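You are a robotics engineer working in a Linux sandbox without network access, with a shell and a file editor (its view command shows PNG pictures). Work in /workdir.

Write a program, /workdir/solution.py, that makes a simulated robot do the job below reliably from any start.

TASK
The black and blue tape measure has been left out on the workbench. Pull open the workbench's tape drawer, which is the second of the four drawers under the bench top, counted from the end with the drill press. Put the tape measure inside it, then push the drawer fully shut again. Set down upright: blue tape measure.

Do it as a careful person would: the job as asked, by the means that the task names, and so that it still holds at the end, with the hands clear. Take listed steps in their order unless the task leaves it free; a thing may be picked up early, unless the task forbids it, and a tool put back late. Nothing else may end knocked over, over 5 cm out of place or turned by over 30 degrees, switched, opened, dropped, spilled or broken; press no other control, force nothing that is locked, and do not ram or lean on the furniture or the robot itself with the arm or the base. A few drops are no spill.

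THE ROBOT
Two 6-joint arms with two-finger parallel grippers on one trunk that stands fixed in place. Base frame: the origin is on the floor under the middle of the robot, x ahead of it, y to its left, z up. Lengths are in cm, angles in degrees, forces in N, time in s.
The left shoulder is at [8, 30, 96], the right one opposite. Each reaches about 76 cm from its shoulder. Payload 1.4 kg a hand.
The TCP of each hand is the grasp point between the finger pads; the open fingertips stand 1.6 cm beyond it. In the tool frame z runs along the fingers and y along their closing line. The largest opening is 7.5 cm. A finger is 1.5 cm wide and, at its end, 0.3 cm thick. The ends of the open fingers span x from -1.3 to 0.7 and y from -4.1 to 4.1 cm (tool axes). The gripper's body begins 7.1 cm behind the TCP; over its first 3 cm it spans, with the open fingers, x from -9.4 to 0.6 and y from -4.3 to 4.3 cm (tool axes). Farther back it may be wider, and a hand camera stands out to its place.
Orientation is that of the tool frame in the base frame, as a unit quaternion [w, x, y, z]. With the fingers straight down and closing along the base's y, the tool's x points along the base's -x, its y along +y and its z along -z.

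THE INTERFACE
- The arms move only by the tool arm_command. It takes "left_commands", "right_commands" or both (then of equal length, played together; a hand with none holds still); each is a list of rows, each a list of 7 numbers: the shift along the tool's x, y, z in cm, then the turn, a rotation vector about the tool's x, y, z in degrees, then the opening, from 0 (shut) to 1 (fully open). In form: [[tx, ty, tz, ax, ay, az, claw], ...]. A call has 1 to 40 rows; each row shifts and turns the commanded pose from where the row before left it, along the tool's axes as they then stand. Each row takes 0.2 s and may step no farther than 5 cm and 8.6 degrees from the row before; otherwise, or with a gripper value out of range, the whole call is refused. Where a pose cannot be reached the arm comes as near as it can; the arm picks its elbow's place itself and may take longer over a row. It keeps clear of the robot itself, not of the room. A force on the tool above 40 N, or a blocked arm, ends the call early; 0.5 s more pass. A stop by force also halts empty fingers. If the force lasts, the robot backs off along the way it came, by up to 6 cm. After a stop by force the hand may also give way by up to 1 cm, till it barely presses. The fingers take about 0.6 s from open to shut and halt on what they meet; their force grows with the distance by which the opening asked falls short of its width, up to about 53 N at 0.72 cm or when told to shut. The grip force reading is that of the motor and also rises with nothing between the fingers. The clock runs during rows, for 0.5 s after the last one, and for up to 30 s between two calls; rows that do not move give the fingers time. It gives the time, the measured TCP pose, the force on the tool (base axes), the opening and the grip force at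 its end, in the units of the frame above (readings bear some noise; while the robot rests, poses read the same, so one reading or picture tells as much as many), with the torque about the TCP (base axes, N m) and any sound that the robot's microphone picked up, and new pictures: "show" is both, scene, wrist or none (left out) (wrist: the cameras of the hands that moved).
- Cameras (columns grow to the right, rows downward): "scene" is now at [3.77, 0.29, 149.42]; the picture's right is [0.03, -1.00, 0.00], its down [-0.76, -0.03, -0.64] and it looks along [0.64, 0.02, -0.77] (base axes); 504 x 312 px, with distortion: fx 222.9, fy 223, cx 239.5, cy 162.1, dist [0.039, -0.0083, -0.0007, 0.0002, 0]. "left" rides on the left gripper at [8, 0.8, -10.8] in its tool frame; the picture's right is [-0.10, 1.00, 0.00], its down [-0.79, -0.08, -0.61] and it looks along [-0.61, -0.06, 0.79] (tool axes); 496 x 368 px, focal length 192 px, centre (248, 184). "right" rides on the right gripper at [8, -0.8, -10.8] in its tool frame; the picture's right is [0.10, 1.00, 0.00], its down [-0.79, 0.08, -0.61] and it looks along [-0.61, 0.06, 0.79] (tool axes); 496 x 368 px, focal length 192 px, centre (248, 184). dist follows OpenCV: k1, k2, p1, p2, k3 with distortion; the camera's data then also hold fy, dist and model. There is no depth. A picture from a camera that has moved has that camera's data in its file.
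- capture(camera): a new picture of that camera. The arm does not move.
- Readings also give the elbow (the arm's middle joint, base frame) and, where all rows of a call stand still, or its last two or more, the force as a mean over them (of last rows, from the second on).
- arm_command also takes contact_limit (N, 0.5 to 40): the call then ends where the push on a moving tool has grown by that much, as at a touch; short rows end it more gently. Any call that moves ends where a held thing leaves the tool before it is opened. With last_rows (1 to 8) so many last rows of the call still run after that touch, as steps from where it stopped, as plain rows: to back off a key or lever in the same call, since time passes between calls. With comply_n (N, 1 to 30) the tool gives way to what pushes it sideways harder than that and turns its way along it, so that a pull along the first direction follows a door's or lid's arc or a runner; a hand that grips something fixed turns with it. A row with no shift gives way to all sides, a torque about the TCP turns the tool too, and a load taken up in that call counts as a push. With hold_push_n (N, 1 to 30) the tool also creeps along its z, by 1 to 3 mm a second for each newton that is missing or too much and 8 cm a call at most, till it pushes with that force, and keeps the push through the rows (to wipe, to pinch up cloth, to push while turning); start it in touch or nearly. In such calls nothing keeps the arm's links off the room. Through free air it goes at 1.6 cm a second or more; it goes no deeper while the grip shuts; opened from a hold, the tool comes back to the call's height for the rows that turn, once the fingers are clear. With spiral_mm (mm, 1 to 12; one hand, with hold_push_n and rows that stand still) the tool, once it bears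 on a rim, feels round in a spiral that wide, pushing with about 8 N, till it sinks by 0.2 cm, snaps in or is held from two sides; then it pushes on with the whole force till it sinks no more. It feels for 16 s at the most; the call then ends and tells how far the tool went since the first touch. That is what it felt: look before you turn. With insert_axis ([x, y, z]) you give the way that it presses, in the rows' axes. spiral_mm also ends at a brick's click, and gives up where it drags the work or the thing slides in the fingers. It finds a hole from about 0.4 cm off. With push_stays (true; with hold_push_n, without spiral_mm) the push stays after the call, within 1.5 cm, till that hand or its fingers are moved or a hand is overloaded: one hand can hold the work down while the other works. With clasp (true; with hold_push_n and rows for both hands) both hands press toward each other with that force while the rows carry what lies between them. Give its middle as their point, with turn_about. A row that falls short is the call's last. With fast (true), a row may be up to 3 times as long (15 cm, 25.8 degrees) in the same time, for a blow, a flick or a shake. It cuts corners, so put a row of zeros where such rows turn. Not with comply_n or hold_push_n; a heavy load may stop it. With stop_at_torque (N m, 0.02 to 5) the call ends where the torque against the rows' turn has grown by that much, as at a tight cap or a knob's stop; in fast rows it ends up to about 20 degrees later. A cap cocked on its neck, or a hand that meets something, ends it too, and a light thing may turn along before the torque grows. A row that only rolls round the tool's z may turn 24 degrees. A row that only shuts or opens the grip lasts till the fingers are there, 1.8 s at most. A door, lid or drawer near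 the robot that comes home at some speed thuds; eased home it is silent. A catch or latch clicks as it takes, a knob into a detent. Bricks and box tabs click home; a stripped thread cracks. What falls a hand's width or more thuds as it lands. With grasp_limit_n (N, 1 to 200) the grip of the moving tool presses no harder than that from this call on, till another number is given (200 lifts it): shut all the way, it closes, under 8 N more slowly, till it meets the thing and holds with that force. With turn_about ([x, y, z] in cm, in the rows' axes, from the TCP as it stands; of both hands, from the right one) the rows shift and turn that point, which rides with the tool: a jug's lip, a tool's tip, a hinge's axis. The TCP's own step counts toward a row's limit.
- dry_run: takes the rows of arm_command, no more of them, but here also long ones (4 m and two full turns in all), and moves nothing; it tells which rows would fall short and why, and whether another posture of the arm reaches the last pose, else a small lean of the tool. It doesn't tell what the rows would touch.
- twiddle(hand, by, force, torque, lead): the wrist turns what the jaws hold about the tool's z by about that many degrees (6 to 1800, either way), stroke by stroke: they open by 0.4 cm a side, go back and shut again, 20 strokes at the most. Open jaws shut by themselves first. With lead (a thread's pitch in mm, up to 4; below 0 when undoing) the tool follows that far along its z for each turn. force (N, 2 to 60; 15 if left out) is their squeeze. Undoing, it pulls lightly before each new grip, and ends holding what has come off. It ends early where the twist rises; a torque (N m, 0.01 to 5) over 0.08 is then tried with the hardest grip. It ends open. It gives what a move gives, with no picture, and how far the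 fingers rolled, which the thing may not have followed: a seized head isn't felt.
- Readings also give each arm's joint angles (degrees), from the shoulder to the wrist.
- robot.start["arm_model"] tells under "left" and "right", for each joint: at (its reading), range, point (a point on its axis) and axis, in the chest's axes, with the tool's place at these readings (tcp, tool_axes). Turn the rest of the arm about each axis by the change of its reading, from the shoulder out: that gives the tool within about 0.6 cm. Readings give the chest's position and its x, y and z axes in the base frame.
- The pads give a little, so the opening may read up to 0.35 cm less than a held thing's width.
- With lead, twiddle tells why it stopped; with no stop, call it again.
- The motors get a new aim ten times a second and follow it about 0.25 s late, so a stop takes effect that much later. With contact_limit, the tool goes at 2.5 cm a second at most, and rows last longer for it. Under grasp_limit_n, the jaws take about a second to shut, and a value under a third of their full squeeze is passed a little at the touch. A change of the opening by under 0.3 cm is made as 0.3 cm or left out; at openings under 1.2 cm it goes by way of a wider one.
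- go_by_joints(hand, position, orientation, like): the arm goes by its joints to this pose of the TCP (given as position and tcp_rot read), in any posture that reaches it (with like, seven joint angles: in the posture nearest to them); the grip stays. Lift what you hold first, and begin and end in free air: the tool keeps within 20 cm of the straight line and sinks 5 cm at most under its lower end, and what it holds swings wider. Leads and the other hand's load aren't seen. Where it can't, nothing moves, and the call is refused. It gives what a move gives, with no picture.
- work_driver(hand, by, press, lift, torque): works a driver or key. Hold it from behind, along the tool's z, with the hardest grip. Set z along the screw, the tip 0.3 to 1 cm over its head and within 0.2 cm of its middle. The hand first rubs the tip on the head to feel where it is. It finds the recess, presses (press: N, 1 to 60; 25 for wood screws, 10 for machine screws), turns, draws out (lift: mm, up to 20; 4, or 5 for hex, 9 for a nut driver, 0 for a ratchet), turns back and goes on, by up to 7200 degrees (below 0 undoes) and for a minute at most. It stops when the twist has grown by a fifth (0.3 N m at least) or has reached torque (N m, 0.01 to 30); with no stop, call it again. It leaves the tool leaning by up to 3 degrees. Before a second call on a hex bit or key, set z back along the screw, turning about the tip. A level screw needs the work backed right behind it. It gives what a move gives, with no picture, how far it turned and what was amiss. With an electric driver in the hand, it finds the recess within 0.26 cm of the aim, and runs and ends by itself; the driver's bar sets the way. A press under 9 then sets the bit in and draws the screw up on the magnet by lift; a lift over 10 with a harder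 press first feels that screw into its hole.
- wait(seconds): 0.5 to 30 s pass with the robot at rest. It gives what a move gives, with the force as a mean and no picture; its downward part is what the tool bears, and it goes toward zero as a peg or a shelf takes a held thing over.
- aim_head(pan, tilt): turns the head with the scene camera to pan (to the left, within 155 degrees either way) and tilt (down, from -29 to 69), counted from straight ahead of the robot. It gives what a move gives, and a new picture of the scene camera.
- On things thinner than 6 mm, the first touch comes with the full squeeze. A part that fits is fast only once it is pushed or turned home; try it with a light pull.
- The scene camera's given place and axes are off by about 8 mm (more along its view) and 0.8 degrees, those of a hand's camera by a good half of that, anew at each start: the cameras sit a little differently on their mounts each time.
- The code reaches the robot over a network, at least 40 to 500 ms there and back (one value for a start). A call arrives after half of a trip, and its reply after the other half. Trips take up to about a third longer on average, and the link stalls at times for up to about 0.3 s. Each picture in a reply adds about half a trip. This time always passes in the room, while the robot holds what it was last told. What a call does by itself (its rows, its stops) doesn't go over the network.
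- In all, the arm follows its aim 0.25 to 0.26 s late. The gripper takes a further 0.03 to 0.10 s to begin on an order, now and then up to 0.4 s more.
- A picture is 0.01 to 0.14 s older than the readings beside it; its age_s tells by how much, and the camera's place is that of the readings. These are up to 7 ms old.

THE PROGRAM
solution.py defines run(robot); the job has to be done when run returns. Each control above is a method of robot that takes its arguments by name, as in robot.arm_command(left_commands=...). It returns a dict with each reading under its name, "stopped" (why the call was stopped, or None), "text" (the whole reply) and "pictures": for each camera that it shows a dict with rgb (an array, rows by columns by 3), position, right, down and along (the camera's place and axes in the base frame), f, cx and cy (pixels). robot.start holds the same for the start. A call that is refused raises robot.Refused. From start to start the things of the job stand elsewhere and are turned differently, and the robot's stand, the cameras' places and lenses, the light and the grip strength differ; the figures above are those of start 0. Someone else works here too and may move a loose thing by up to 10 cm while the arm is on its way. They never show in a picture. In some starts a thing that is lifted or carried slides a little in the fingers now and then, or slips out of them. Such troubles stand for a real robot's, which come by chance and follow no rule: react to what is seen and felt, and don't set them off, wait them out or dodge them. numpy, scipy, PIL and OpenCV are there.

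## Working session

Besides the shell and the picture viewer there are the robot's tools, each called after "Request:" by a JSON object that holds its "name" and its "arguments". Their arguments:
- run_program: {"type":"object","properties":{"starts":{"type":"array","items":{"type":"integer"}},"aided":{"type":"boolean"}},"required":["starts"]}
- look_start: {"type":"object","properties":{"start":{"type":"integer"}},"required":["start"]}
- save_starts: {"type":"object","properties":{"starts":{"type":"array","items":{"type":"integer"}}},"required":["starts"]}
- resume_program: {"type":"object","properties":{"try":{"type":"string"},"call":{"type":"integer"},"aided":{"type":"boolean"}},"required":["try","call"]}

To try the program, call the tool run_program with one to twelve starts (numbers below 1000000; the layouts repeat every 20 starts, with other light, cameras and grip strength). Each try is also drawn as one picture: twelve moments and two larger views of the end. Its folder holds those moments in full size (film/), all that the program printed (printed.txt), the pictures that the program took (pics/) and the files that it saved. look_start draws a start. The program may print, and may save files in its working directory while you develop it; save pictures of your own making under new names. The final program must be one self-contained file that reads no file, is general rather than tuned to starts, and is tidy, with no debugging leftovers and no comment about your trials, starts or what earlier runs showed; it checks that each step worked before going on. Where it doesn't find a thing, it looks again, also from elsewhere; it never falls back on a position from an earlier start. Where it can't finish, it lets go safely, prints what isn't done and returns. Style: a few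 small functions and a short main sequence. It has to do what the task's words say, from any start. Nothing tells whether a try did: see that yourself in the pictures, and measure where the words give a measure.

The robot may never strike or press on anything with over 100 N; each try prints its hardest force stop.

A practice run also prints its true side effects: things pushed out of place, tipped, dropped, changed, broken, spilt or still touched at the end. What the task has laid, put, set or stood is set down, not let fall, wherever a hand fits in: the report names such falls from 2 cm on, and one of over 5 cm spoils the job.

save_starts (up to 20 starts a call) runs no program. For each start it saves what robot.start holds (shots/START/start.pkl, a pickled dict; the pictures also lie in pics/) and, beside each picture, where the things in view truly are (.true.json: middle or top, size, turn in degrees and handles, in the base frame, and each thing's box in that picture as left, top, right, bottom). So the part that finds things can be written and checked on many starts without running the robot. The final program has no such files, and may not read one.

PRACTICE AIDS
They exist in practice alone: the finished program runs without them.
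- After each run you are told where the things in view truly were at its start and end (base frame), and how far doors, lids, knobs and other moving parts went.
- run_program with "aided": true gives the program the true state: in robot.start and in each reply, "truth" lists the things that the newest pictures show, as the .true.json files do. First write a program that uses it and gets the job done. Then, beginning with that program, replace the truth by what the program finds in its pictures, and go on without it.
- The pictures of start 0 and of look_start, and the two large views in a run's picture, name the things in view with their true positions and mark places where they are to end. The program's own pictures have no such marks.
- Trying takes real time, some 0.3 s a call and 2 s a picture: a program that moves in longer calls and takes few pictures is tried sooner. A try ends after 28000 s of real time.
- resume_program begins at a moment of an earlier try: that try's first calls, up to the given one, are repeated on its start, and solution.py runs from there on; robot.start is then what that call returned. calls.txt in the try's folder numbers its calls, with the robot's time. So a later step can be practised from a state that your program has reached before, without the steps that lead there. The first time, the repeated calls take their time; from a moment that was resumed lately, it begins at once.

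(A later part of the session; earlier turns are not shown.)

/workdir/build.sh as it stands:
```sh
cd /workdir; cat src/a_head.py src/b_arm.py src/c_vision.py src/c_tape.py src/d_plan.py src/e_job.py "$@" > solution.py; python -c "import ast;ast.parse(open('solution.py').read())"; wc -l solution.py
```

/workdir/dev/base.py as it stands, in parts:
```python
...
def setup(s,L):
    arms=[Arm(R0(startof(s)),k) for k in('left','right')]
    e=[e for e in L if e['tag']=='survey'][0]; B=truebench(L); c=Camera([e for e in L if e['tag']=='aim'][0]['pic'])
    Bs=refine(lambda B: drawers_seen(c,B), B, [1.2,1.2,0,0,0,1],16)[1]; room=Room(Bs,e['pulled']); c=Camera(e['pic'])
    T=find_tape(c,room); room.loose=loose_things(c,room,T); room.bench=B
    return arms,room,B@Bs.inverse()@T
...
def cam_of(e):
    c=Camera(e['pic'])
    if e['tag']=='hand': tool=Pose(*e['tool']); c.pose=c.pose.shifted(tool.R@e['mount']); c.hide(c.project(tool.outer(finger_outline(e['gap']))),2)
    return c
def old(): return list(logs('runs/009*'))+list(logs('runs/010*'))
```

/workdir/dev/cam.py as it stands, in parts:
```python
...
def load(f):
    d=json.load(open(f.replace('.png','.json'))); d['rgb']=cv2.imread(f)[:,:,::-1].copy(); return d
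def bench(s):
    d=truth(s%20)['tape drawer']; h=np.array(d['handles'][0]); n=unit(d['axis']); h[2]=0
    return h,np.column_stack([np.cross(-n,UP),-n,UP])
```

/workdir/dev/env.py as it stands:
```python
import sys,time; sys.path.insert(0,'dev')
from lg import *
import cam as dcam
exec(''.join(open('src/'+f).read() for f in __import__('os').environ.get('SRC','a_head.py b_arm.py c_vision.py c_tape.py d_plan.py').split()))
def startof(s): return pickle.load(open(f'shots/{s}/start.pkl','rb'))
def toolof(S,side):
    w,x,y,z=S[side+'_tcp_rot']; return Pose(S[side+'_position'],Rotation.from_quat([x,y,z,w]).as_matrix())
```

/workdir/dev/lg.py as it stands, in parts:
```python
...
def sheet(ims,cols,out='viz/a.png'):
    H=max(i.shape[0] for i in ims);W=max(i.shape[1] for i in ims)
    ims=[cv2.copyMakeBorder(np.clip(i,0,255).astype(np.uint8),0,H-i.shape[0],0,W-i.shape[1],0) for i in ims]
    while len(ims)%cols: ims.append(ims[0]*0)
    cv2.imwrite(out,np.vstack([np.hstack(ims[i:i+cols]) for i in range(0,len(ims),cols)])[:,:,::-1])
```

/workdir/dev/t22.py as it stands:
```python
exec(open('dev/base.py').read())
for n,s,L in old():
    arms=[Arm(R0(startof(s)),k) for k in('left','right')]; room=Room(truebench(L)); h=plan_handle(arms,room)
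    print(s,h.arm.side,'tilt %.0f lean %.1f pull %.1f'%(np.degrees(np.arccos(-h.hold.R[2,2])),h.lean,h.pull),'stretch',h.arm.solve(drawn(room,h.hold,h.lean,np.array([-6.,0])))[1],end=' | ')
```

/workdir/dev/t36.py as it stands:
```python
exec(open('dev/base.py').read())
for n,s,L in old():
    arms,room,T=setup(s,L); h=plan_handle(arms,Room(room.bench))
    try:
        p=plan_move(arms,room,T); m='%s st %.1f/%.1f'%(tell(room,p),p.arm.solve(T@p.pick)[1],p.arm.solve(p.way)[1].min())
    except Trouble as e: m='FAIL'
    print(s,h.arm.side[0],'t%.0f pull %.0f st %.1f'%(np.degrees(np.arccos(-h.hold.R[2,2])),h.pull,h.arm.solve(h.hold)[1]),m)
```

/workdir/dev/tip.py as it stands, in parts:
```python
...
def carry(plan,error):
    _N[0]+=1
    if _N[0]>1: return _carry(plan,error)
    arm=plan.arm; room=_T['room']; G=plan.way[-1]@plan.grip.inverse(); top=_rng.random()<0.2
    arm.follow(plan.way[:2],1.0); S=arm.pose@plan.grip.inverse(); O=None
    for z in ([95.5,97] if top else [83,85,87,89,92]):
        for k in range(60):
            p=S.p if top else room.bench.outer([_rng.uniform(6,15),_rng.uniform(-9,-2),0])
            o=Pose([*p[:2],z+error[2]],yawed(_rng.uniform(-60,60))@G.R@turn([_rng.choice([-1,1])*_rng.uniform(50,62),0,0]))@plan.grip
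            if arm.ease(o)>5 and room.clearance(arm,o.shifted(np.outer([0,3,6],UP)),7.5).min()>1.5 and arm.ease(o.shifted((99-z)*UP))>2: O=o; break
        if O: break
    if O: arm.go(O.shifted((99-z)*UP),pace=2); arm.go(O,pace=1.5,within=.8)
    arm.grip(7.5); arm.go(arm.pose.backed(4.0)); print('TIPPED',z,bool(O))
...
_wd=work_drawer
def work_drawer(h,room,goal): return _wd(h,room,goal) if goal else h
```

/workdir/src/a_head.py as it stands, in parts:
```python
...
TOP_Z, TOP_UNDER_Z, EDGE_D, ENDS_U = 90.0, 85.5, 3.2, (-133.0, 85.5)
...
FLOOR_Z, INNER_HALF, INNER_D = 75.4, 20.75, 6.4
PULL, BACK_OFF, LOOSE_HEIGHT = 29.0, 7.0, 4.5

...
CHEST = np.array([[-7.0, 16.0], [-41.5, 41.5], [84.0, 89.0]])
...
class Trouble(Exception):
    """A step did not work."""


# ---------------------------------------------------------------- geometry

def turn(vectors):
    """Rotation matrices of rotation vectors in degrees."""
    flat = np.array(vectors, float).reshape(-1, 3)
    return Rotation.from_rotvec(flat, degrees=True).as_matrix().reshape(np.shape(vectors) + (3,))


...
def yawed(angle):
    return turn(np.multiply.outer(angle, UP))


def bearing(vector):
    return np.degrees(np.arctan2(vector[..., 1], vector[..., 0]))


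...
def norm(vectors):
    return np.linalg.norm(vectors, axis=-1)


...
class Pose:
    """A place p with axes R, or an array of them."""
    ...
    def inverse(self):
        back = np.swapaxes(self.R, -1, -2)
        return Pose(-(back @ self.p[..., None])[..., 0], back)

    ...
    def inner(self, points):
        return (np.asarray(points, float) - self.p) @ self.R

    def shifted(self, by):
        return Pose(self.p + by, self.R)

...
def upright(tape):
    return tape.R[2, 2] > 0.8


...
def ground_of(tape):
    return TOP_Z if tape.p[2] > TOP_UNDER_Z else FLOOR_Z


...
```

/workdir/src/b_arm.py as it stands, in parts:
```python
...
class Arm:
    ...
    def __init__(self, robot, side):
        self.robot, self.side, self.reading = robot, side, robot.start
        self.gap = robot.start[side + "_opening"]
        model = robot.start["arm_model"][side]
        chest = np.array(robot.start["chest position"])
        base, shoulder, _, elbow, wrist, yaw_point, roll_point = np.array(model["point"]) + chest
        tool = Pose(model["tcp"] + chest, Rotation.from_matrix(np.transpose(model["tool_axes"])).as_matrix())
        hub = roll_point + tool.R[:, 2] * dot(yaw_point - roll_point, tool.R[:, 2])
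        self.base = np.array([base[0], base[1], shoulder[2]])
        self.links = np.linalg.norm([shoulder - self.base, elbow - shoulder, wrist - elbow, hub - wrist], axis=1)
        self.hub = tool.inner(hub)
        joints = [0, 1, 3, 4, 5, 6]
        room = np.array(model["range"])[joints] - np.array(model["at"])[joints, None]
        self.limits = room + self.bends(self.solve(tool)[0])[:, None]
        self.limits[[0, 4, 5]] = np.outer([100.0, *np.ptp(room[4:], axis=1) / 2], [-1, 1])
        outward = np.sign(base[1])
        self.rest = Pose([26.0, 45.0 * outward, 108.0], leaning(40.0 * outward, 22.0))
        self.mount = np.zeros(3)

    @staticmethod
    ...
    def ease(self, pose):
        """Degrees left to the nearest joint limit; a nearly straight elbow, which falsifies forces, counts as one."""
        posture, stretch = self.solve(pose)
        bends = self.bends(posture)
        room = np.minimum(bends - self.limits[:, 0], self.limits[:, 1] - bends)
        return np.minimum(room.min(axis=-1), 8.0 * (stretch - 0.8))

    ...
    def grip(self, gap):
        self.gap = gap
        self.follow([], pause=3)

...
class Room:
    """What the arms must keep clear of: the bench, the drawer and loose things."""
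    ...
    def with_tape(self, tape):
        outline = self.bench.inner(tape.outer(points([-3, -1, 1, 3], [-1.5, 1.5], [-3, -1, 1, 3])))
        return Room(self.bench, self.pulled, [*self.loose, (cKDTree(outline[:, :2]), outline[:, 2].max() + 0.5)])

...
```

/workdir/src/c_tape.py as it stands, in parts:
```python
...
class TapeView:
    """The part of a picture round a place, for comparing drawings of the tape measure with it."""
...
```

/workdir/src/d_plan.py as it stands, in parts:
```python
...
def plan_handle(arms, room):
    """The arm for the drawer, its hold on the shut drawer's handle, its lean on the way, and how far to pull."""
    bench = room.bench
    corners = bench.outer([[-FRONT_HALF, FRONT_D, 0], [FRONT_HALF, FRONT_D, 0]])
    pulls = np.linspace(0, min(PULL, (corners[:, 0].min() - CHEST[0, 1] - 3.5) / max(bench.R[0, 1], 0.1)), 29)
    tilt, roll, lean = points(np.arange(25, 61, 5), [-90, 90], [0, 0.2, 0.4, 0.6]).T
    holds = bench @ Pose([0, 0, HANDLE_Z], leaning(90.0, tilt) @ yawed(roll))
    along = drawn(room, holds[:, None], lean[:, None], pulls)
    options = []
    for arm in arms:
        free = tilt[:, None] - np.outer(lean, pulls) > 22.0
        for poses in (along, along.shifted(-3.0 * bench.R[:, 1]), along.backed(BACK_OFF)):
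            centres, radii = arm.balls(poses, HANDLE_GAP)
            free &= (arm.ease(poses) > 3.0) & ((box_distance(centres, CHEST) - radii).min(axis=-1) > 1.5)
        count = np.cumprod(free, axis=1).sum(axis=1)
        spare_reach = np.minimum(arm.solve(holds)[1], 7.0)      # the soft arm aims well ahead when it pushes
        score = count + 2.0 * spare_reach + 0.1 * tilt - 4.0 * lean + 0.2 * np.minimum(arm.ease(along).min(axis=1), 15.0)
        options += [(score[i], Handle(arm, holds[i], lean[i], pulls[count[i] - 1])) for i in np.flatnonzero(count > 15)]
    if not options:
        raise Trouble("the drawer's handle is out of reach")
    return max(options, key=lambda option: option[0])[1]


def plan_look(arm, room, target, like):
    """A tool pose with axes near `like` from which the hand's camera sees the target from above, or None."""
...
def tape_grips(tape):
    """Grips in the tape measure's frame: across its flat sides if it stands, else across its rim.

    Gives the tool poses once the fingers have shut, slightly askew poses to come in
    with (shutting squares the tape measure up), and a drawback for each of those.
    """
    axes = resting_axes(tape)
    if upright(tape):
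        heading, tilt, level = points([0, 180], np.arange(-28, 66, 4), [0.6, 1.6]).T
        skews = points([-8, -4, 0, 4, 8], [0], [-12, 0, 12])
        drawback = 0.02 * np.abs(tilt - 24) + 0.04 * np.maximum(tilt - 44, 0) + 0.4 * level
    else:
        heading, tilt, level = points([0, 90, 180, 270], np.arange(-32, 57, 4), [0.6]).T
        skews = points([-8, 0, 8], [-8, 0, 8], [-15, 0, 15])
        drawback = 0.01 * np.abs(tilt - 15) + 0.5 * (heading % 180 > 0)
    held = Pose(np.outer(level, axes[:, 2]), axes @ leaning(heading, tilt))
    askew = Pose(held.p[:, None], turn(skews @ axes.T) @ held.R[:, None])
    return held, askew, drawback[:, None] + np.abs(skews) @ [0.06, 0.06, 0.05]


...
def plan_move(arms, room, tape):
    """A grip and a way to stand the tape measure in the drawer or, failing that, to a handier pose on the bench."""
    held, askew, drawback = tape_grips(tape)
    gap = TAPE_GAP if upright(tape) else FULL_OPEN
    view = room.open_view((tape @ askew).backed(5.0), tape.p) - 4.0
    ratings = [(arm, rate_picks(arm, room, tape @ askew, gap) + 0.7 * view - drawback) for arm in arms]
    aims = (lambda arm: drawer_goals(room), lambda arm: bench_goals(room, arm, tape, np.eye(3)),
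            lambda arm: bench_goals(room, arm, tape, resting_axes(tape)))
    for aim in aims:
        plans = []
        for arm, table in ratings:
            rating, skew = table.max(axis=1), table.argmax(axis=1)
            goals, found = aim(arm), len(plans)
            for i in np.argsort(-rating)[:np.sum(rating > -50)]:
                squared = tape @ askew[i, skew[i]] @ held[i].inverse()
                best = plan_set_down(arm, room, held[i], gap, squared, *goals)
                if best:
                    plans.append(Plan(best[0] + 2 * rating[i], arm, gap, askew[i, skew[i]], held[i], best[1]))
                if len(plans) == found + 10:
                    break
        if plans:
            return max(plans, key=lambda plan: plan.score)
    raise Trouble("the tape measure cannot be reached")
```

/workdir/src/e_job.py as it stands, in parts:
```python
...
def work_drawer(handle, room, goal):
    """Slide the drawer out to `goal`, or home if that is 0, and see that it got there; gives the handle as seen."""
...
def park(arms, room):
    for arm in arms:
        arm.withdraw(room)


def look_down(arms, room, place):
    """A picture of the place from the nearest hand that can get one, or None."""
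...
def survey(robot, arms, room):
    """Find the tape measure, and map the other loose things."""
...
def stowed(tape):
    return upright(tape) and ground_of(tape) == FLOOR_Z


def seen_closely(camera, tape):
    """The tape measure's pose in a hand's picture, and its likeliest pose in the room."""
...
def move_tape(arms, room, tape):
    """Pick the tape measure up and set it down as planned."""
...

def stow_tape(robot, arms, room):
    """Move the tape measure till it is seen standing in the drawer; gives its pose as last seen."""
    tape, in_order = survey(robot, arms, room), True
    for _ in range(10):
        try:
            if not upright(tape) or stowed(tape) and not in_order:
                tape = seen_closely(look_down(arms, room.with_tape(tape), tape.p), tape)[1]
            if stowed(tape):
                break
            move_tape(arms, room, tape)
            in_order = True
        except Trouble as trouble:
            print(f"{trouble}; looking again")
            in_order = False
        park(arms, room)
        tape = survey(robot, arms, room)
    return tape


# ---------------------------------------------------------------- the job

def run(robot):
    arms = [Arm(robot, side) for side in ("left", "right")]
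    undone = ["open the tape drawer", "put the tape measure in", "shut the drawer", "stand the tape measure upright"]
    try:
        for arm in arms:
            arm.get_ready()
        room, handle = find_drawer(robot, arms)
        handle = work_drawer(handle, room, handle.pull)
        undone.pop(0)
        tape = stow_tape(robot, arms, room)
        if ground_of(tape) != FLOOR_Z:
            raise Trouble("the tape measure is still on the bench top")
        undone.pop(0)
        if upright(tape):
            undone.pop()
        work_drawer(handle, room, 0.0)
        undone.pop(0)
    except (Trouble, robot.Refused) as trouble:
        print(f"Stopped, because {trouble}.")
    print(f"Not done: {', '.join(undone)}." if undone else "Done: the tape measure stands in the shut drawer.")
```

```bash
cd /workdir && cat > dev/t37.py <<'EOF'
exec(open('dev/base.py').read())
from multiprocessing import Pool
A={s:L for n,s,L in old()}
def one(s):
    rng=np.random.default_rng(s); arms,room,T0=setup(s,A[s]); res=[]
    for d in (2,0,-2,-4,-6,-10):
        ok=0
        for k in range(10):
            for _ in range(50):
                u=rng.uniform(5,17)
                if min(t.query([u,d])[0] for t,_ in room.loose)>3.8: break
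            T=room.bench@Pose([u,d,FLOOR_Z+1.6],yawed(rng.uniform(0,360))@turn([rng.choice([-90,90]),0,0]))
            try:
                for it in range(4):
                    plan=plan_move(arms,room,T); T=plan.way[-1]@plan.grip.inverse()
                    if upright(T) and T.p[2]<85: ok+=1; break
            except Trouble: pass
        res.append(ok)
    return s,res
for r in Pool(2).map(one,list(map(int,sys.argv[1:]))): print(r)
EOF
time python dev/t37.py 0 2 11 3 13 4; sed 's/^for n,s,L in old():/PULL=32.5\nfor n,s,L in old():/' dev/t22.py > /tmp/t22.py; python /tmp/t22.py | sed 's/stretch[^|]*//g'
```

```text
(0, [0, 2, 7, 10, 10, 10])
(2, [1, 2, 4, 10, 10, 10])
(11, [1, 5, 8, 7, 9, 10])
(3, [2, 5, 10, 10, 10, 10])
(13, [0, 1, 3, 6, 8, 10])
(4, [0, 0, 0, 0, 0, 0])
0 left tilt 55 lean 0.2 pull 31.9 | 13 right tilt 60 lean 0.6 pull 32.5 | 2 left tilt 60 lean 0.4 pull 32.5 | 3 left tilt 45 lean 0.0 pull 26.9 | 4 left tilt 35 lean 0.4 pull 26.7 | 5 left tilt 60 lean 0.4 pull 32.5 | 11 left tilt 60 lean 0.0 pull 32.5 | 12 left tilt 60 lean 0.0 pull 32.5 | 14 left tilt 55 lean 0.2 pull 31.9 | 15 left tilt 60 lean 0.0 pull 32.5 | 16 left tilt 55 lean 0.2 pull 31.9 | 17 left tilt 45 lean 0.0 pull 26.9 | 18 left tilt 60 lean 0.6 pull 31.9 | 19 left tilt 60 lean 0.0 pull 32.5 | 6 left tilt 60 lean 0.0 pull 32.5 | 7 left tilt 55 lean 0.2 pull 31.9 | 8 left tilt 55 lean 0.2 pull 31.9 | 9 left tilt 55 lean 0.2 pull 31.9 | 
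real	2m21.510s
user	4m11.769s
sys	0m7.248s
```

```bash
cd /workdir && python - <<'EOF'
def sub(path, old, new):
    s=open(path).read(); assert s.count(old)==1,(path,old,s.count(old)); open(path,'w').write(s.replace(old,new))
A,D,E='src/a_head.py','src/d_plan.py','src/e_job.py'
sub(A,"PULL, BACK_OFF, LOOSE_HEIGHT = 29.0, 7.0, 4.5","PULL, FULL_PULL, BACK_OFF, LOOSE_HEIGHT = 27.0, 32.0, 7.0, 4.5")
sub(D,"min(PULL, (corners[:, 0].min() - CHEST[0, 1] - 3.5) / max(bench.R[0, 1], 0.1)), 29)","min(FULL_PULL, (corners[:, 0].min() - CHEST[0, 1] - 3.5) / max(bench.R[0, 1], 0.1)), 33)")
sub(D,"and how far to pull","and how far it can pull")
sub(D,'''    raise Trouble("the tape measure cannot be reached")''','''    raise OutOfReach("the tape measure cannot be reached")''')
sub(A,'''    """A step did not work."""
''','''    """A step did not work."""


class OutOfReach(Trouble):
    """No hand can take the tape measure where it is."""
''')
sub(E,"handle = work_drawer(handle, room, handle.pull)","handle = work_drawer(handle, room, min(handle.pull, PULL))")
sub(E,"tape = stow_tape(robot, arms, room)","tape = stow_tape(robot, arms, room, handle)")
s=open(E).read(); a=s.index('def stow_tape'); b=s.index('# ---------------------------------------------------------------- the job')
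s=s[:a]+'''def stow_tape(robot, arms, room, handle):
    """Move the tape measure till it is seen standing in the drawer; gives its pose as last seen."""
    tape, trouble = survey(robot, arms, room), None
    for _ in range(10):
        try:
            if not upright(tape) or trouble and stowed(tape):
                tape = seen_closely(look_down(arms, room.with_tape(tape), tape.p), tape)[1]
            if stowed(tape):
                break
            move_tape(arms, room, tape)
            trouble = None
        except Trouble as error:
            print(f"{error}; looking again")
            trouble = error
        park(arms, room)
        if isinstance(trouble, OutOfReach) and ground_of(tape) == FLOOR_Z and room.pulled < handle.pull - 2.0:
            work_drawer(handle, room, handle.pull)      # brings it out from under the bench top
        tape = survey(robot, arms, room)
    return tape


'''+s[b:]
open(E,'w').write(s)
EOF
sed -i 's/^    arms,room,T=setup(s,L); h=plan_handle(arms,Room(room.bench))/    arms,room,T=setup(s,L); h=plan_handle(arms,Room(room.bench)); dl=room.pulled-min(h.pull,PULL); room.pulled-=dl; room.loose=[room.loose[0],(cKDTree(room.loose[1][0].data+[0,dl]),room.loose[1][1])]/' dev/t36.py; python dev/t36.py
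```

```text
0 l t55 pull 32 st 9.3 r 16.5 goal [ 12. -10.  79.] +z tilt 16 st 5.2/4.0
13 r t60 pull 32 st 7.0 l 8.5 goal [12. -8. 79.] +z tilt 60 st 2.6/2.8
2 l t60 pull 32 st 7.0 r 16.0 goal [14. -8. 79.] +z tilt 12 st 4.5/4.2
3 l t45 pull 27 st 7.8 r 15.9 goal [ 12. -10.  79.] +z tilt 16 st 4.1/2.9
4 l t35 pull 26 st 7.4 r 11.8 goal [10. -5. 79.] +z tilt 52 st 4.0/3.1
5 l t60 pull 32 st 6.9 r 15.9 goal [ 12. -10.  79.] +z tilt 16 st 3.6/3.0
11 l t60 pull 32 st 8.7 r 15.3 goal [12. -6. 79.] +z tilt 28 st 3.4/3.9
12 l t60 pull 32 st 8.7 r 11.7 goal [ 12. -10.  79.] +z tilt 20 st 3.9/3.3
14 l t55 pull 32 st 9.3 r 15.1 goal [12. -6. 79.] +z tilt 28 st 3.1/3.0
15 l t60 pull 32 st 8.7 r 13.8 goal [10. -6. 79.] +z tilt 40 st 3.0/2.9
16 l t55 pull 32 st 9.2 r 14.1 goal [10. -6. 79.] +z tilt 40 st 3.3/3.2
17 l t45 pull 27 st 7.8 r 16.1 goal [12. -8. 79.] +z tilt 12 st 4.9/4.3
18 l t60 pull 32 st 7.1 r 15.6 goal [12. -8. 79.] +z tilt 24 st 5.9/4.6
19 l t60 pull 32 st 8.7 r 15.6 goal [12. -8. 79.] +z tilt 24 st 5.6/4.1
6 l t60 pull 32 st 8.7 r 15.6 goal [12. -8. 79.] +z tilt 24 st 4.4/4.1
7 l t55 pull 32 st 9.3 r 15.8 goal [12. -8. 79.] +z tilt 24 st 4.2/3.0
8 l t55 pull 32 st 9.3 r 15.8 goal [ 12. -10.  79.] +z tilt 16 st 5.1/4.5
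9 l t55 pull 32 st 9.3 r 14.2 goal [12. -6. 79.] +z tilt 28 st 3.3/2.9
```

```bash
cd /workdir && cat > dev/t38.py <<'EOF'
exec(open('dev/base.py').read())
from multiprocessing import Pool
A={s:L for n,s,L in old()}
def one(s):
    rng=np.random.default_rng(s); arms,room,T0=setup(s,A[s]); res=[]; ok=0
    h=plan_handle(arms,Room(room.bench)); dl=room.pulled-min(h.pull,PULL); room.pulled-=dl; room.loose=[room.loose[0],(cKDTree(room.loose[1][0].data+[0,dl]),room.loose[1][1])]
    b0=room.bench.inner(T0.p)
    for k in range(16):
        while 1:
            u,d=b0[:2]+rng.uniform(3,10)*yawed(rng.uniform(0,360))[:2,0]
            if d>5.5 and room.loose[0][0].query([u,d])[0]>4: break
        T=room.bench@Pose([u,d,TOP_Z+3.35],yawed(rng.uniform(0,360))); y=bearing(T.R[:,0])%180; n=0
        try:
            for it in range(4):
                plan=plan_move(arms,room,T); assert plan_look(plan.arm,room.with_tape(T),T.p,(T@plan.pick).R); T=plan.way[-1]@plan.grip.inverse()
                if upright(T) and T.p[2]<85: ok+=1; break
            else: res.append('loop(%.0f,%.0f,%.0f)'%(u,d,y))
        except (Trouble,AssertionError) as e: res.append('%s%d(%.0f,%.0f,%.0f)'%(type(e).__name__[0],it,u,d,y))
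    return s,ok,*res
for r in Pool(2).map(one,list(map(int,sys.argv[1:]))): print(*r)
EOF
time python dev/t38.py 0 2 11 3 13 4 15 16 9 12
```

```text
0 16
2 16
11 16
3 16
13 7 O0(9,17,163) O0(6,9,69) O0(18,7,149) O0(18,8,146) O0(17,7,177) O0(14,13,173) O0(14,15,156) O0(16,8,106) O0(15,7,155)
4 10 O0(5,16,79) O0(16,17,129) O0(8,9,88) O0(13,13,77) O0(5,15,176) O0(15,7,103)
15 16
16 14 O0(-1,16,110) O0(4,16,106)
9 16
12 16
real	1m16.912s
user	2m23.423s
sys	0m0.727s
```

```bash
cd /workdir && python - <<'EOF'
def sub(path, old, new):
    s=open(path).read(); assert s.count(old)==1,(path,old,s.count(old)); open(path,'w').write(s.replace(old,new))
B,D,E='src/b_arm.py','src/d_plan.py','src/e_job.py'
sub(B,"8.0 * (stretch - 0.8))","8.0 * (stretch - self.reserve))")
sub(B,'''        self.mount = np.zeros(3)
''','''        self.mount, self.reserve = np.zeros(3), 0.8       # the reserve of reach is given up only in need
''')
sub(D,"[0], [-12, 0, 12])","[0], [-24, -12, 0, 12, 24])")
sub(D,"drawback[:, None] + np.abs(skews) @ [0.06, 0.06, 0.05]","drawback[:, None] + np.abs(skews) @ [0.06, 0.06, 0.05] + (norm(skews) > 20)")
sub(E,'''        if isinstance(trouble, OutOfReach) and ground_of(tape) == FLOOR_Z and room.pulled < handle.pull - 2.0:
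            work_drawer(handle, room, handle.pull)      # brings it out from under the bench top
''','''        if isinstance(trouble, OutOfReach):
            widen_reach(arms, room, handle, tape)
''')
sub(E,'''def stow_tape(''','''def widen_reach(arms, room, handle, tape):
    """Draw a fallen tape measure out from under the bench top, or else let the arms stretch farther."""
    if ground_of(tape) == FLOOR_Z and room.pulled < handle.pull - 2.0:
        work_drawer(handle, room, handle.pull)
    else:
        for arm in arms:
            arm.reserve = 0.0


def stow_tape(''')
EOF
cat > dev/t39.py <<'EOF'
exec(open('dev/base.py').read())
from multiprocessing import Pool
A={s:L for n,s,L in old()}
def one(s):
    rng=np.random.default_rng(s); arms,room,T0=setup(s,A[s]); res=[]
    h=plan_handle(arms,Room(room.bench)); dl=room.pulled-min(h.pull,PULL); room.pulled-=dl; room.loose=[room.loose[0],(cKDTree(room.loose[1][0].data+[0,dl]),room.loose[1][1])]
    B=room.bench
    for k in range(24):
        e=np.array([*rng.normal(0,1.3,2),0]); room.bench=B.shifted(e); T=Pose(T0.p+e+[*rng.normal(0,.5,2),0],yawed(rng.normal(0,4))@T0.R); r='X'
        for rs in(.8,0):
            for a in arms: a.reserve=rs
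            try: p=plan_move(arms,room,T); G=p.way[-1]@p.grip.inverse(); r='%s%.0f%s'%('' if rs else '!',p.score,'' if G.p[2]<85 else 'T'); break
            except Trouble: pass
        res.append(r)
    return s,*res
for r in Pool(2).map(one,list(map(int,sys.argv[1:]))): print(*r)
EOF
python dev/t39.py 13 4 12 15; python dev/t38.py 13 4 16
```

```text
13 3T 9 8 10 4 2 5 7 11 9 9 4 10 7 9 7 9 9 3 4 5 10 8 10
4 12 12 12 11 12 14 12 12 12 12 12 12 11 12 11 12 12 12 13 12 12 11 12 12
12 13 11 11 12 11 12 11 12 12 11 12 12 11 11 12 11 12 12 12 11 11 12 11 12
15 15 14 13 12 15 13 13 13 14 12 14 13 13 13 14 13 14 12 12 14 13 13 13 14
13 7 O0(9,17,163) O0(6,9,69) O0(18,7,149) O0(18,8,146) O0(17,7,177) O0(14,13,173) O0(14,15,156) O0(16,8,106) O0(15,7,155)
4 13 O0(5,16,79) O0(16,17,129) O0(5,15,176)
16 15 O0(-1,16,110)
```

```bash
cd /workdir && sed -i 's/\[83,85,87,89,92\]/[84,86,88,90,92,94]/; s/_rng.uniform(-9,-2)/_rng.uniform(-8,-2)/; s/_rng.uniform(50,62)/_rng.uniform(60,72)/; s/for k in range(60)/for k in range(150)/' dev/tip.py && sed -i 's/^def work_drawer(h,room,goal): return _wd(h,room,goal) if goal else h/def work_drawer(h,room,goal):\n    print("DRAWER",goal); return _wd(h,room,goal) if goal else h/' dev/tip.py && sh build.sh dev/trace.py dev/tip.py
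```

```text
1302 solution.py
```

Request:
{"name": "run_program", "arguments": {"starts": [1,6,12,14,17], "aided": true}}

```text
start 1: the program ran to its end; ended at 552 s after 215 calls; force stops 0; side effects: tape measure tipped; insulating tape was pushed out of place; picture: runs/026_start1/film.png
truly, at the start (base frame, cm): tape drawer middle [75.4, -27.0, 77.7], slid to 0.0 (shut 0.0, open 33.0); tape measure middle [55.5, -26.6, 93.3], turned -154.0 degrees; pine block middle [44.9, -40.7, 91.9], turned -135.0 degrees; pine block middle [49.9, -45.6, 91.9], turned -135.0 degrees; pine block middle [54.8, -50.6, 91.9], turned -135.0 degrees; rag drawer middle [41.8, -60.6, 77.7], slid to 0.0 (shut 0.0, open 33.0)
truly, at the end (base frame, cm): tape drawer middle [56.4, -7.9, 77.7], slid to 26.94 (shut 0.0, open 33.0); tape measure middle [45.4, -4.7, 77.0], turned 98.0 degrees; tape drawer compartment top [58.6, -10.1, 75.4], turned -135.0 degrees; chuck guard middle [39.6, -65.1, 117.5], turned to 100.0 degrees (shut 0.0, open 100.0); pine block middle [44.9, -40.7, 91.9], turned -135.0 degrees; pine block middle [49.9, -45.6, 91.9], turned -135.0 degrees; pine block middle [54.8, -50.6, 91.9], turned -135.0 degrees; drill switch middle [38.3, -72.3, 128.4], turned to -0.0 degrees (shut 0.0, open 50.0); drill chuck middle [42.8, -76.7, 116.1], turned to 0.0 degrees (shut 0.0, open 360.0); drill quill middle [42.8, -76.7, 120.9], slid to -0.0 (shut 0.0, open 5.5); rag drawer middle [41.8, -60.6, 77.7], slid to 0.0 (shut 0.0, open 33.0); drill speed dial middle [51.7, -76.3, 129.0], turned to -0.0 degrees (shut 0.0, open 120.0)
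truly, parts that move: tape drawer slides from 0 (shut) to 330 (open) mm: 0 at the start, 0 to 269.4 on the way, 269.4 at the end; rag drawer slides from 0 (shut) to 330 (open) mm: 0 at the start, 0 to 0 on the way, 0 at the end; chuck guard turns from 0 (shut) to 100 (open) degrees: 100 at the start, 100 to 100 on the way, 100 at the end; drill switch turns from 0 (shut) to 50 (open) degrees: -0 at the start, -0 to -0 on the way, -0 at the end; drill chuck turns from 0 (shut) to 360 (open) degrees: 0 at the start, 0 to 0 on the way, 0 at the end; drill quill slides from 0 (shut) to 55 (open) mm: -0 at the start, -0 to -0 on the way, -0 at the end; drill speed dial turns from 0 (shut) to 120 (open) degrees: -0 at the start, -0 to -0 on the way, -0 at the end; ultrasonic bath timer knob turns from 0 (shut) to 270 (open) degrees: 0 at the start, 0 to 0 on the way, 0 at the end
6]
F 1.87 [45.6,-5.2,76.3] +y y15
the pictures do not agree on the tape measure's pose; looking again
S [44.6,-5.5,77.] +y y-12 b[5.4,-14.4,77.]
  true [45.4, -4.7, 77.0] 98.0 90
F 1.87 [45.6,-5.2,76.5] +y y16
P right 9.8 tilt56 goal [49.4,-16.4,78.8] +z y46 b[10.,-3.3,78.8]
F 1.44 [44.9,-4.9,77.1] -y y100
P right 12.6 tilt16 goal [59.1,-28.7,91.6] -y y61 b[12.,12.2,91.6]
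F 1.92 [45.5,-5.2,76.4] +y y14
P right 10.5 tilt56 goal [49.4,-16.4,78.8] +z y46 b[10.,-3.3,78.8]
F 1.47 [44.9,-4.8,76.9] -y y99
P right 12.9 tilt28 goal [61.2,-26.5,91.6] -y y61 b[9.,12.2,91.6]
F 1.94 [45.7,-5.2,76.2] +y y18
the pictures do not agree on the tape measure's pose; looking again
S [44.7,-5.5,77.] +y y-14 b[5.4,-14.3,77.]
  true [45.4, -4.7, 77.0] 98.0 90
F 1.88 [45.2,-4.5,76.1] +y y-174
P right 9.0 tilt11 goal [54.9,-33.,91.6] +y y-134 b[18.,12.2,91.6]
F 1.97 [45.8,-5.2,76.2] +y y13
P right 10.5 tilt56 goal [49.4,-16.4,78.8] +z y46 b[10.,-3.3,78.8]
F 1.57 [45.1,-4.9,76.8] -y y100
P right 12.6 tilt16 goal [59.1,-28.7,91.6] -y y61 b[12.,12.2,91.6]
F 1.89 [45.5,-5.2,76.5] +y y15
P right 10.3 tilt56 goal [49.4,-16.4,78.8] +z y46 b[10.,-3.3,78.8]
F 1.42 [45.,-4.9,77.] -y y100
the pictures do not agree on the tape measure's pose; looking again
S [44.7,-5.5,77.] +y y-15 b[5.4,-14.3,77.]
  true [45.4, -4.7, 77.0] 98.0 90
F 1.92 [45.3,-4.4,76.] +y y-175
P right 8.9 tilt11 goal [54.9,-33.,91.6] +y y-134 b[18.,12.2,91.6]
F 1.97 [45.8,-5.3,76.2] +y y15
P right 10.4 tilt56 goal [49.4,-16.4,78.8] +z y46 b[10.,-3.3,78.8]
F 1.50 [45.1,-5.1,77.] -y y100
P right 12.7 tilt28 goal [61.2,-26.5,91.6] -y y61 b[9.,12.2,91.6]
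F 1.98 [45.7,-5.2,76.] +y y17
P right 9.2 tilt56 goal [49.4,-16.4,78.8] +z y46 b[10.,-3.3,78.8]
F 1.40 [45.,-5.1,77.2] -y y101
the pictures do not agree on the tape measure's pose; looking again
S [44.7,-5.5,77.] +y y-14 b[5.4,-14.3,77.]
  true [45.4, -4.7, 77.0] 98.0 90
F 1.99 [45.4,-4.3,76.] -y y97
P right 12.6 tilt28 goal [61.2,-26.5,91.6] -y y61 b[9.,12.2,91.6]
F 1.88 [45.3,-5.,76.5] +y y14
P right 10.5 tilt56 goal [49.4,-16.4,78.8] +z y46 b[10.,-3.3,78.8]
F 1.52 [45.,-4.9,77.] -y y100
P right 12.6 tilt16 goal [59.1,-28.7,91.6] -y y61 b[12.,12.2,91.6]
F 1.91 [45.5,-5.1,76.5] +y y15
P right 10.2 tilt56 goal [49.4,-16.4,78.8] +z y46 b[10.,-3.3,78.8]
F 1.42 [44.9,-4.9,77.1] -y y100
the pictures do not agree on the tape measure's pose; looking again
S [44.7,-5.5,77.] +y y-14 b[5.4,-14.3,77.]
  true [45.4, -4.7, 77.0] 98.0 90
DRAWER 0.0
Not done: stand the tape measure upright.

start 6: the program ran to its end; ended at 141 s after 77 calls; force stops 0; side effects: none; picture: runs/026_start6/film.png
truly, at the start (base frame, cm): tape drawer middle [75.4, -19.9, 77.7], slid to 0.0 (shut 0.0, open 33.0); tape measure middle [51.0, -20.2, 93.3], turned -54.0 degrees; pine block middle [44.9, -33.6, 91.9], turned -135.0 degrees; pine block middle [49.9, -38.5, 91.9], turned -135.0 degrees; pine block middle [54.8, -43.5, 91.9], turned -135.0 degrees; rag drawer middle [41.8, -53.5, 77.7], slid to 0.0 (shut 0.0, open 33.0); chuck guard middle [39.6, -58.0, 117.5], turned to 100.0 degrees (shut 0.0, open 100.0)
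truly, at the end (base frame, cm): tape drawer middle [56.7, -1.2, 77.7], slid to 26.54 (shut 0.0, open 33.0); tape measure middle [45.4, -7.6, 78.7], turned -17.0 degrees; tape drawer compartment top [58.8, -3.3, 75.4], turned -135.0 degrees; chuck guard middle [39.6, -58.0, 117.5], turned to 100.0 degrees (shut 0.0, open 100.0); pine block middle [44.9, -33.6, 91.9], turned -135.0 degrees; pine block middle [49.9, -38.5, 91.9], turned -135.0 degrees; drill chuck middle [42.8, -69.7, 116.1], turned to 0.0 degrees (shut 0.0, open 360.0); pine block middle [54.8, -43.5, 91.9], turned -135.0 degrees; drill quill middle [42.8, -69.7, 120.9], slid to -0.0 (shut 0.0, open 5.5); rag drawer middle [41.8, -53.5, 77.7], slid to 0.0 (shut 0.0, open 33.0)
truly, parts that move: tape drawer slides from 0 (shut) to 330 (open) mm: 0 at the start, 0 to 265.4 on the way, 265.4 at the end; rag drawer slides from 0 (shut) to 330 (open) mm: 0 at the start, 0 to 0 on the way, 0 at the end; chuck guard turns from 0 (shut) to 100 (open) degrees: 100 at the start, 100 to 100 on the way, 100 at the end; drill chuck turns from 0 (shut) to 360 (open) degrees: 0 at the start, 0 to 0 on the way, 0 at the end; drill quill slides from 0 (shut) to 55 (open) mm: -0 at the start, -0 to -0 on the way, -0 at the end; drill switch turns from 0 (shut) to 50 (open) degrees: -0 at the start, -0 to -0 on the way, -0 at the end; drill speed dial turns from 0 (shut) to 120 (open) degrees: -0 at the start, -0 to -0 on the way, -0 at the end; ultrasonic bath timer knob turns from 0 (shut) to 270 (open) degrees: 0 at the start, 0 to 0 on the way, 0 at the end
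DRAWER 27.0
S [51.2,-20.6,93.3] +z y-52 b[17.7,5.9,93.3]
  true [51.0, -20.2, 93.3] -54.0 1
P right 15.4 tilt16 goal [44.3,-5.9,78.8] +z y-14 b[12.,-9.3,78.8]
F 1.93 [52.4,-19.4,94.8] +z y-51
T 1.93 [-0.2,-0.2,-0.1]
T 2.01 [-0.5,0.1,-0.]
grip 3.21
TIPPED 95.5 True
down [48.1,-17.4,99.5]
S [54.,-24.7,93.3] +z y39 b[18.7,10.9,93.3]
  true [53.8, -24.9, 93.3] 35.0 1
P right 15.5 tilt20 goal [44.3,-5.9,78.8] +z y-14 b[12.,-9.3,78.8]
F 1.83 [54.7,-23.9,95.5] +z y41
T 1.76 [0.3,-0.7,-0.]
T 1.69 [-0.2,-0.,-0.5]
grip 3.19
down [45.,-5.3,82.2]
S [45.4,-7.6,78.8] +z y-22 b[12.5,-7.3,78.8]
  true [45.4, -7.6, 78.7] -17.0 1
DRAWER 0.0
Done: the tape measure stands in the shut drawer.

start 12: the program ran to its end; ended at 94 s after 53 calls; force stops 0; side effects: tape measure was let fall 4 cm into its place; picture: runs/026_start12/film.png
truly, at the start (base frame, cm): tape drawer middle [75.4, -19.9, 77.7], slid to 0.0 (shut 0.0, open 33.0); tape measure middle [52.7, -28.2, 93.3], turned 142.0 degrees; pine block middle [44.9, -33.6, 91.9], turned -135.0 degrees; pine block middle [49.9, -38.5, 91.9], turned -135.0 degrees; pine block middle [54.8, -43.5, 91.9], turned -135.0 degrees; rag drawer middle [41.8, -53.5, 77.7], slid to 0.0 (shut 0.0, open 33.0)
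truly, at the end (base frame, cm): tape drawer middle [57.0, -1.5, 77.7], slid to 26.04 (shut 0.0, open 33.0); tape measure middle [51.5, -10.0, 78.7], turned -148.0 degrees; tape drawer compartment top [59.2, -3.7, 75.4], turned -135.0 degrees; chuck guard middle [39.6, -58.0, 117.5], turned to 100.0 degrees (shut 0.0, open 100.0); pine block middle [44.9, -33.6, 91.9], turned -135.0 degrees; pine block middle [49.9, -38.5, 91.9], turned -135.0 degrees; pine block middle [54.8, -43.5, 91.9], turned -135.0 degrees; rag drawer middle [41.8, -53.5, 77.7], slid to 0.0 (shut 0.0, open 33.0)
truly, parts that move: tape drawer slides from 0 (shut) to 330 (open) mm: 0 at the start, 0 to 260.4 on the way, 260.4 at the end; rag drawer slides from 0 (shut) to 330 (open) mm: 0 at the start, 0 to 0 on the way, 0 at the end; chuck guard turns from 0 (shut) to 100 (open) degrees: 100 at the start, 100 to 100 on the way, 100 at the end; drill switch turns from 0 (shut) to 50 (open) degrees: -0 at the start, -0 to -0 on the way, -0 at the end; drill speed dial turns from 0 (shut) to 120 (open) degrees: 0 at the start, 0 to 0 on the way, 0 at the end; drill feed handle turns from 0 (shut) to 100 (open) degrees: -0 at the start, -0 to -0 on the way, -0 at the end; ultrasonic bath timer knob turns from 0 (shut) to 270 (open) degrees: 0 at the start, 0 to 0 on the way, 0 at the end; ultrasonic bath power button slides from 0 (shut) to 2 (open) mm: -0 at the start, -0 to -0 on the way, -0 at the end
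DRAWER 27.0
S [51.9,-28.7,93.3] +z y137 b[22.2,12.2,93.3]
  true [52.7, -28.2, 93.3] 142.0 1
P right 11.3 tilt20 goal [44.3,-6.5,78.8] +z y165 b[12.,-8.9,78.8]
F 1.88 [53.2,-28.4,92.2] +z y144
T 2.01 [-0.5,0.2,1.]
T 1.93 [-0.2,0.2,0.1]
grip 3.19
TIPPED 84 True
down [46.4,-5.1,86.5]
S [50.7,-10.5,78.8] +z y-149 b[10.3,-1.6,78.8]
  true [51.5, -10.0, 78.7] -148.0 1
DRAWER 0.0
Done: the tape measure stands in the shut drawer.

start 14: the program ran to its end; ended at 100 s after 56 calls; force stops 0; side effects: tape measure was let fall 4 cm into its place; picture: runs/026_start14/film.png
truly, at the start (base frame, cm): tape drawer middle [71.9, -23.5, 77.7], slid to 0.0 (shut 0.0, open 33.0); tape measure middle [57.3, -14.2, 93.3], turned 0.0 degrees; pine block middle [41.4, -37.1, 91.9], turned -135.0 degrees; pine block middle [46.3, -42.1, 91.9], turned -135.0 degrees; pine block middle [51.3, -47.0, 91.9], turned -135.0 degrees; rag drawer middle [38.3, -57.0, 77.7], slid to 0.0 (shut 0.0, open 33.0)
truly, at the end (base frame, cm): tape drawer middle [52.7, -4.3, 77.7], slid to 27.1 (shut 0.0, open 33.0); tape measure middle [50.6, -8.5, 78.7], turned -109.0 degrees; chuck guard middle [36.1, -61.5, 117.5], turned to 100.0 degrees (shut 0.0, open 100.0); pine block middle [41.4, -37.1, 91.9], turned -135.0 degrees; pine block middle [46.3, -42.1, 91.9], turned -135.0 degrees; pine block middle [51.3, -47.0, 91.9], turned -135.0 degrees; rag drawer middle [38.3, -57.0, 77.7], slid to 0.0 (shut 0.0, open 33.0)
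truly, parts that move: tape drawer slides from 0 (shut) to 330 (open) mm: 0 at the start, 0 to 271.1 on the way, 271 at the end; rag drawer slides from 0 (shut) to 330 (open) mm: 0 at the start, 0 to 0 on the way, 0 at the end; chuck guard turns from 0 (shut) to 100 (open) degrees: 100 at the start, 100 to 100 on the way, 100 at the end; ultrasonic bath timer knob turns from 0 (shut) to 270 (open) degrees: 0 at the start, 0 to 0 on the way, 0 at the end; ultrasonic bath power button slides from 0 (shut) to 2 (open) mm: -0 at the start, -0 to -0 on the way, -0 at the end
DRAWER 27.0
S [56.8,-15.1,93.3] +z y3 b[4.6,5.8,93.3]
  true [57.3, -14.2, 93.3] 0.0 1
P right 15.1 tilt28 goal [43.4,-11.8,78.8] +z y-46 b[12.,-5.9,78.8]
F 1.95 [56.2,-14.7,94.] +z y2
T 1.95 [0.2,0.1,-0.4]
T 1.93 [0.4,-0.1,-0.2]
grip 3.20
TIPPED 84 True
down [45.7,-7.3,87.]
S [49.4,-9.5,78.8] +z y-111 b[6.,-3.4,78.8]
  true [50.6, -8.5, 78.7] -109.0 1
DRAWER 0.0
Done: the tape measure stands in the shut drawer.

start 17: the program ran to its end; ended at 95 s after 51 calls; force stops 0; side effects: tape measure was dropped, not set down; tape measure was let fall 5 cm into its place; picture: runs/026_start17/film.png
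truly, at the start (base frame, cm): tape drawer middle [68.4, -27.0, 77.7], slid to 0.0 (shut 0.0, open 33.0); tape measure middle [49.8, -21.3, 93.3], turned -129.0 degrees; pine block middle [37.8, -40.7, 91.9], turned -135.0 degrees; pine block middle [42.8, -45.6, 91.9], turned -135.0 degrees; pine block middle [47.7, -50.6, 91.9], turned -135.0 degrees; rag drawer middle [34.8, -60.6, 77.7], slid to 0.0 (shut 0.0, open 33.0)
truly, at the end (base frame, cm): tape drawer middle [49.5, -8.1, 77.7], slid to 26.68 (shut 0.0, open 33.0); tape measure middle [43.5, -16.7, 78.7], turned -87.0 degrees; tape drawer compartment top [51.7, -10.3, 75.4], turned -135.0 degrees; pine block middle [37.8, -40.7, 91.9], turned -135.0 degrees; chuck guard middle [32.6, -65.1, 117.5], turned to 100.0 degrees (shut 0.0, open 100.0); pine block middle [42.8, -45.6, 91.9], turned -135.0 degrees; pine block middle [47.7, -50.6, 91.9], turned -135.0 degrees; drill chuck middle [35.7, -76.7, 116.1], turned to 0.0 degrees (shut 0.0, open 360.0); rag drawer middle [34.8, -60.6, 77.7], slid to 0.0 (shut 0.0, open 33.0); drill quill middle [35.7, -76.7, 120.9], slid to -0.0 (shut 0.0, open 5.5)
truly, parts that move: tape drawer slides from 0 (shut) to 330 (open) mm: 0 at the start, 0 to 266.8 on the way, 266.8 at the end; rag drawer slides from 0 (shut) to 330 (open) mm: 0 at the start, 0 to 0 on the way, 0 at the end; chuck guard turns from 0 (shut) to 100 (open) degrees: 100 at the start, 100 to 100 on the way, 100 at the end; drill chuck turns from 0 (shut) to 360 (open) degrees: 0 at the start, 0 to 0 on the way, 0 at the end; drill switch turns from 0 (shut) to 50 (open) degrees: -0 at the start, -0 to -0 on the way, -0 at the end; drill quill slides from 0 (shut) to 55 (open) mm: -0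 at the start, -0 to -0 on the way, -0 at the end; drill speed dial turns from 0 (shut) to 120 (open) degrees: -0 at the start, -0 to -0 on the way, -0 at the end; ultrasonic bath timer knob turns from 0 (shut) to 270 (open) degrees: 0 at the start, 0 to 0 on the way, 0 at the end
DRAWER 27.0
S [49.7,-21.5,93.3] +z y-126 b[9.3,5.7,93.3]
  true [49.8, -21.3, 93.3] -129.0 1
P right 16.2 tilt12 goal [38.6,-14.2,78.8] +z y-120 b[12.,-7.4,78.8]
F 1.89 [49.4,-21.9,93.4] +z y-127
T 1.66 [-0.1,-0.2,0.3]
T 1.65 [0.1,0.1,-0.1]
grip 3.20
TIPPED 84 True
down [38.6,-15.2,87.3]
S [43.3,-16.8,78.8] +z y-89 b[10.6,-2.2,78.8]
  true [43.5, -16.7, 78.7] -87.0 1
DRAWER 0.0
Done: the tape measure stands in the shut drawer.
```

```bash
cd /workdir && head -16 runs/026_start1/printed.txt | tail -11; cat > dev/t40.py <<'EOF'
exec(open('dev/base.py').read())
ims=[]
for r in sys.argv[1:]:
    r,k=r.split(':'); E=[e for e in pickle.load(open(r+'/log.pkl','rb'))['log'] if e.get('est') is not None and e['tag']=='hand']
    for i in k.split(','):
        e=E[int(i)]; T=Pose(*e['est']); c=cam_of(e); V=TapeView(c,T.p,12,250)
        im=cv2.warpAffine(255*(e['pic']['rgb']/255)**.7,np.column_stack([np.eye(2),-V.corner])*V.zoom,V.size,flags=cv2.INTER_CUBIC)
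        ims+=[im[::-1,::-1],np.dstack([V.colours[...,0]*127+128,V.colours[...,0]*60+60,V.colours[...,1]*127+128])[::-1,::-1]]
sheet(ims,6)
EOF
python dev/t40.py runs/026_start1:3,4,5,6 runs/023_start39:8,9
```

```text
T 1.83 [0.1,-0.1,0.3]
T 1.87 [0.1,0.,0.2]
grip 3.22
right arm stopped: stopped in row 9 (right hand): the held thing left the tool; the commanded pose is now the measured one
TIPPED 86 True
down [40.1,-13.2,87.6]
S [44.5,-8.,77.] +y y19 b[7.4,-12.7,77.]
  true [45.1, -7.2, 77.0] 97.0 90
F 1.80 [45.5,-7.6,76.3] +y y16
P right 14.4 tilt20 goal [57.,-26.6,93.3] +z y46 b[12.,9.2,93.3]
F 2.02 [45.2,-7.8,75.8] +y y16
```

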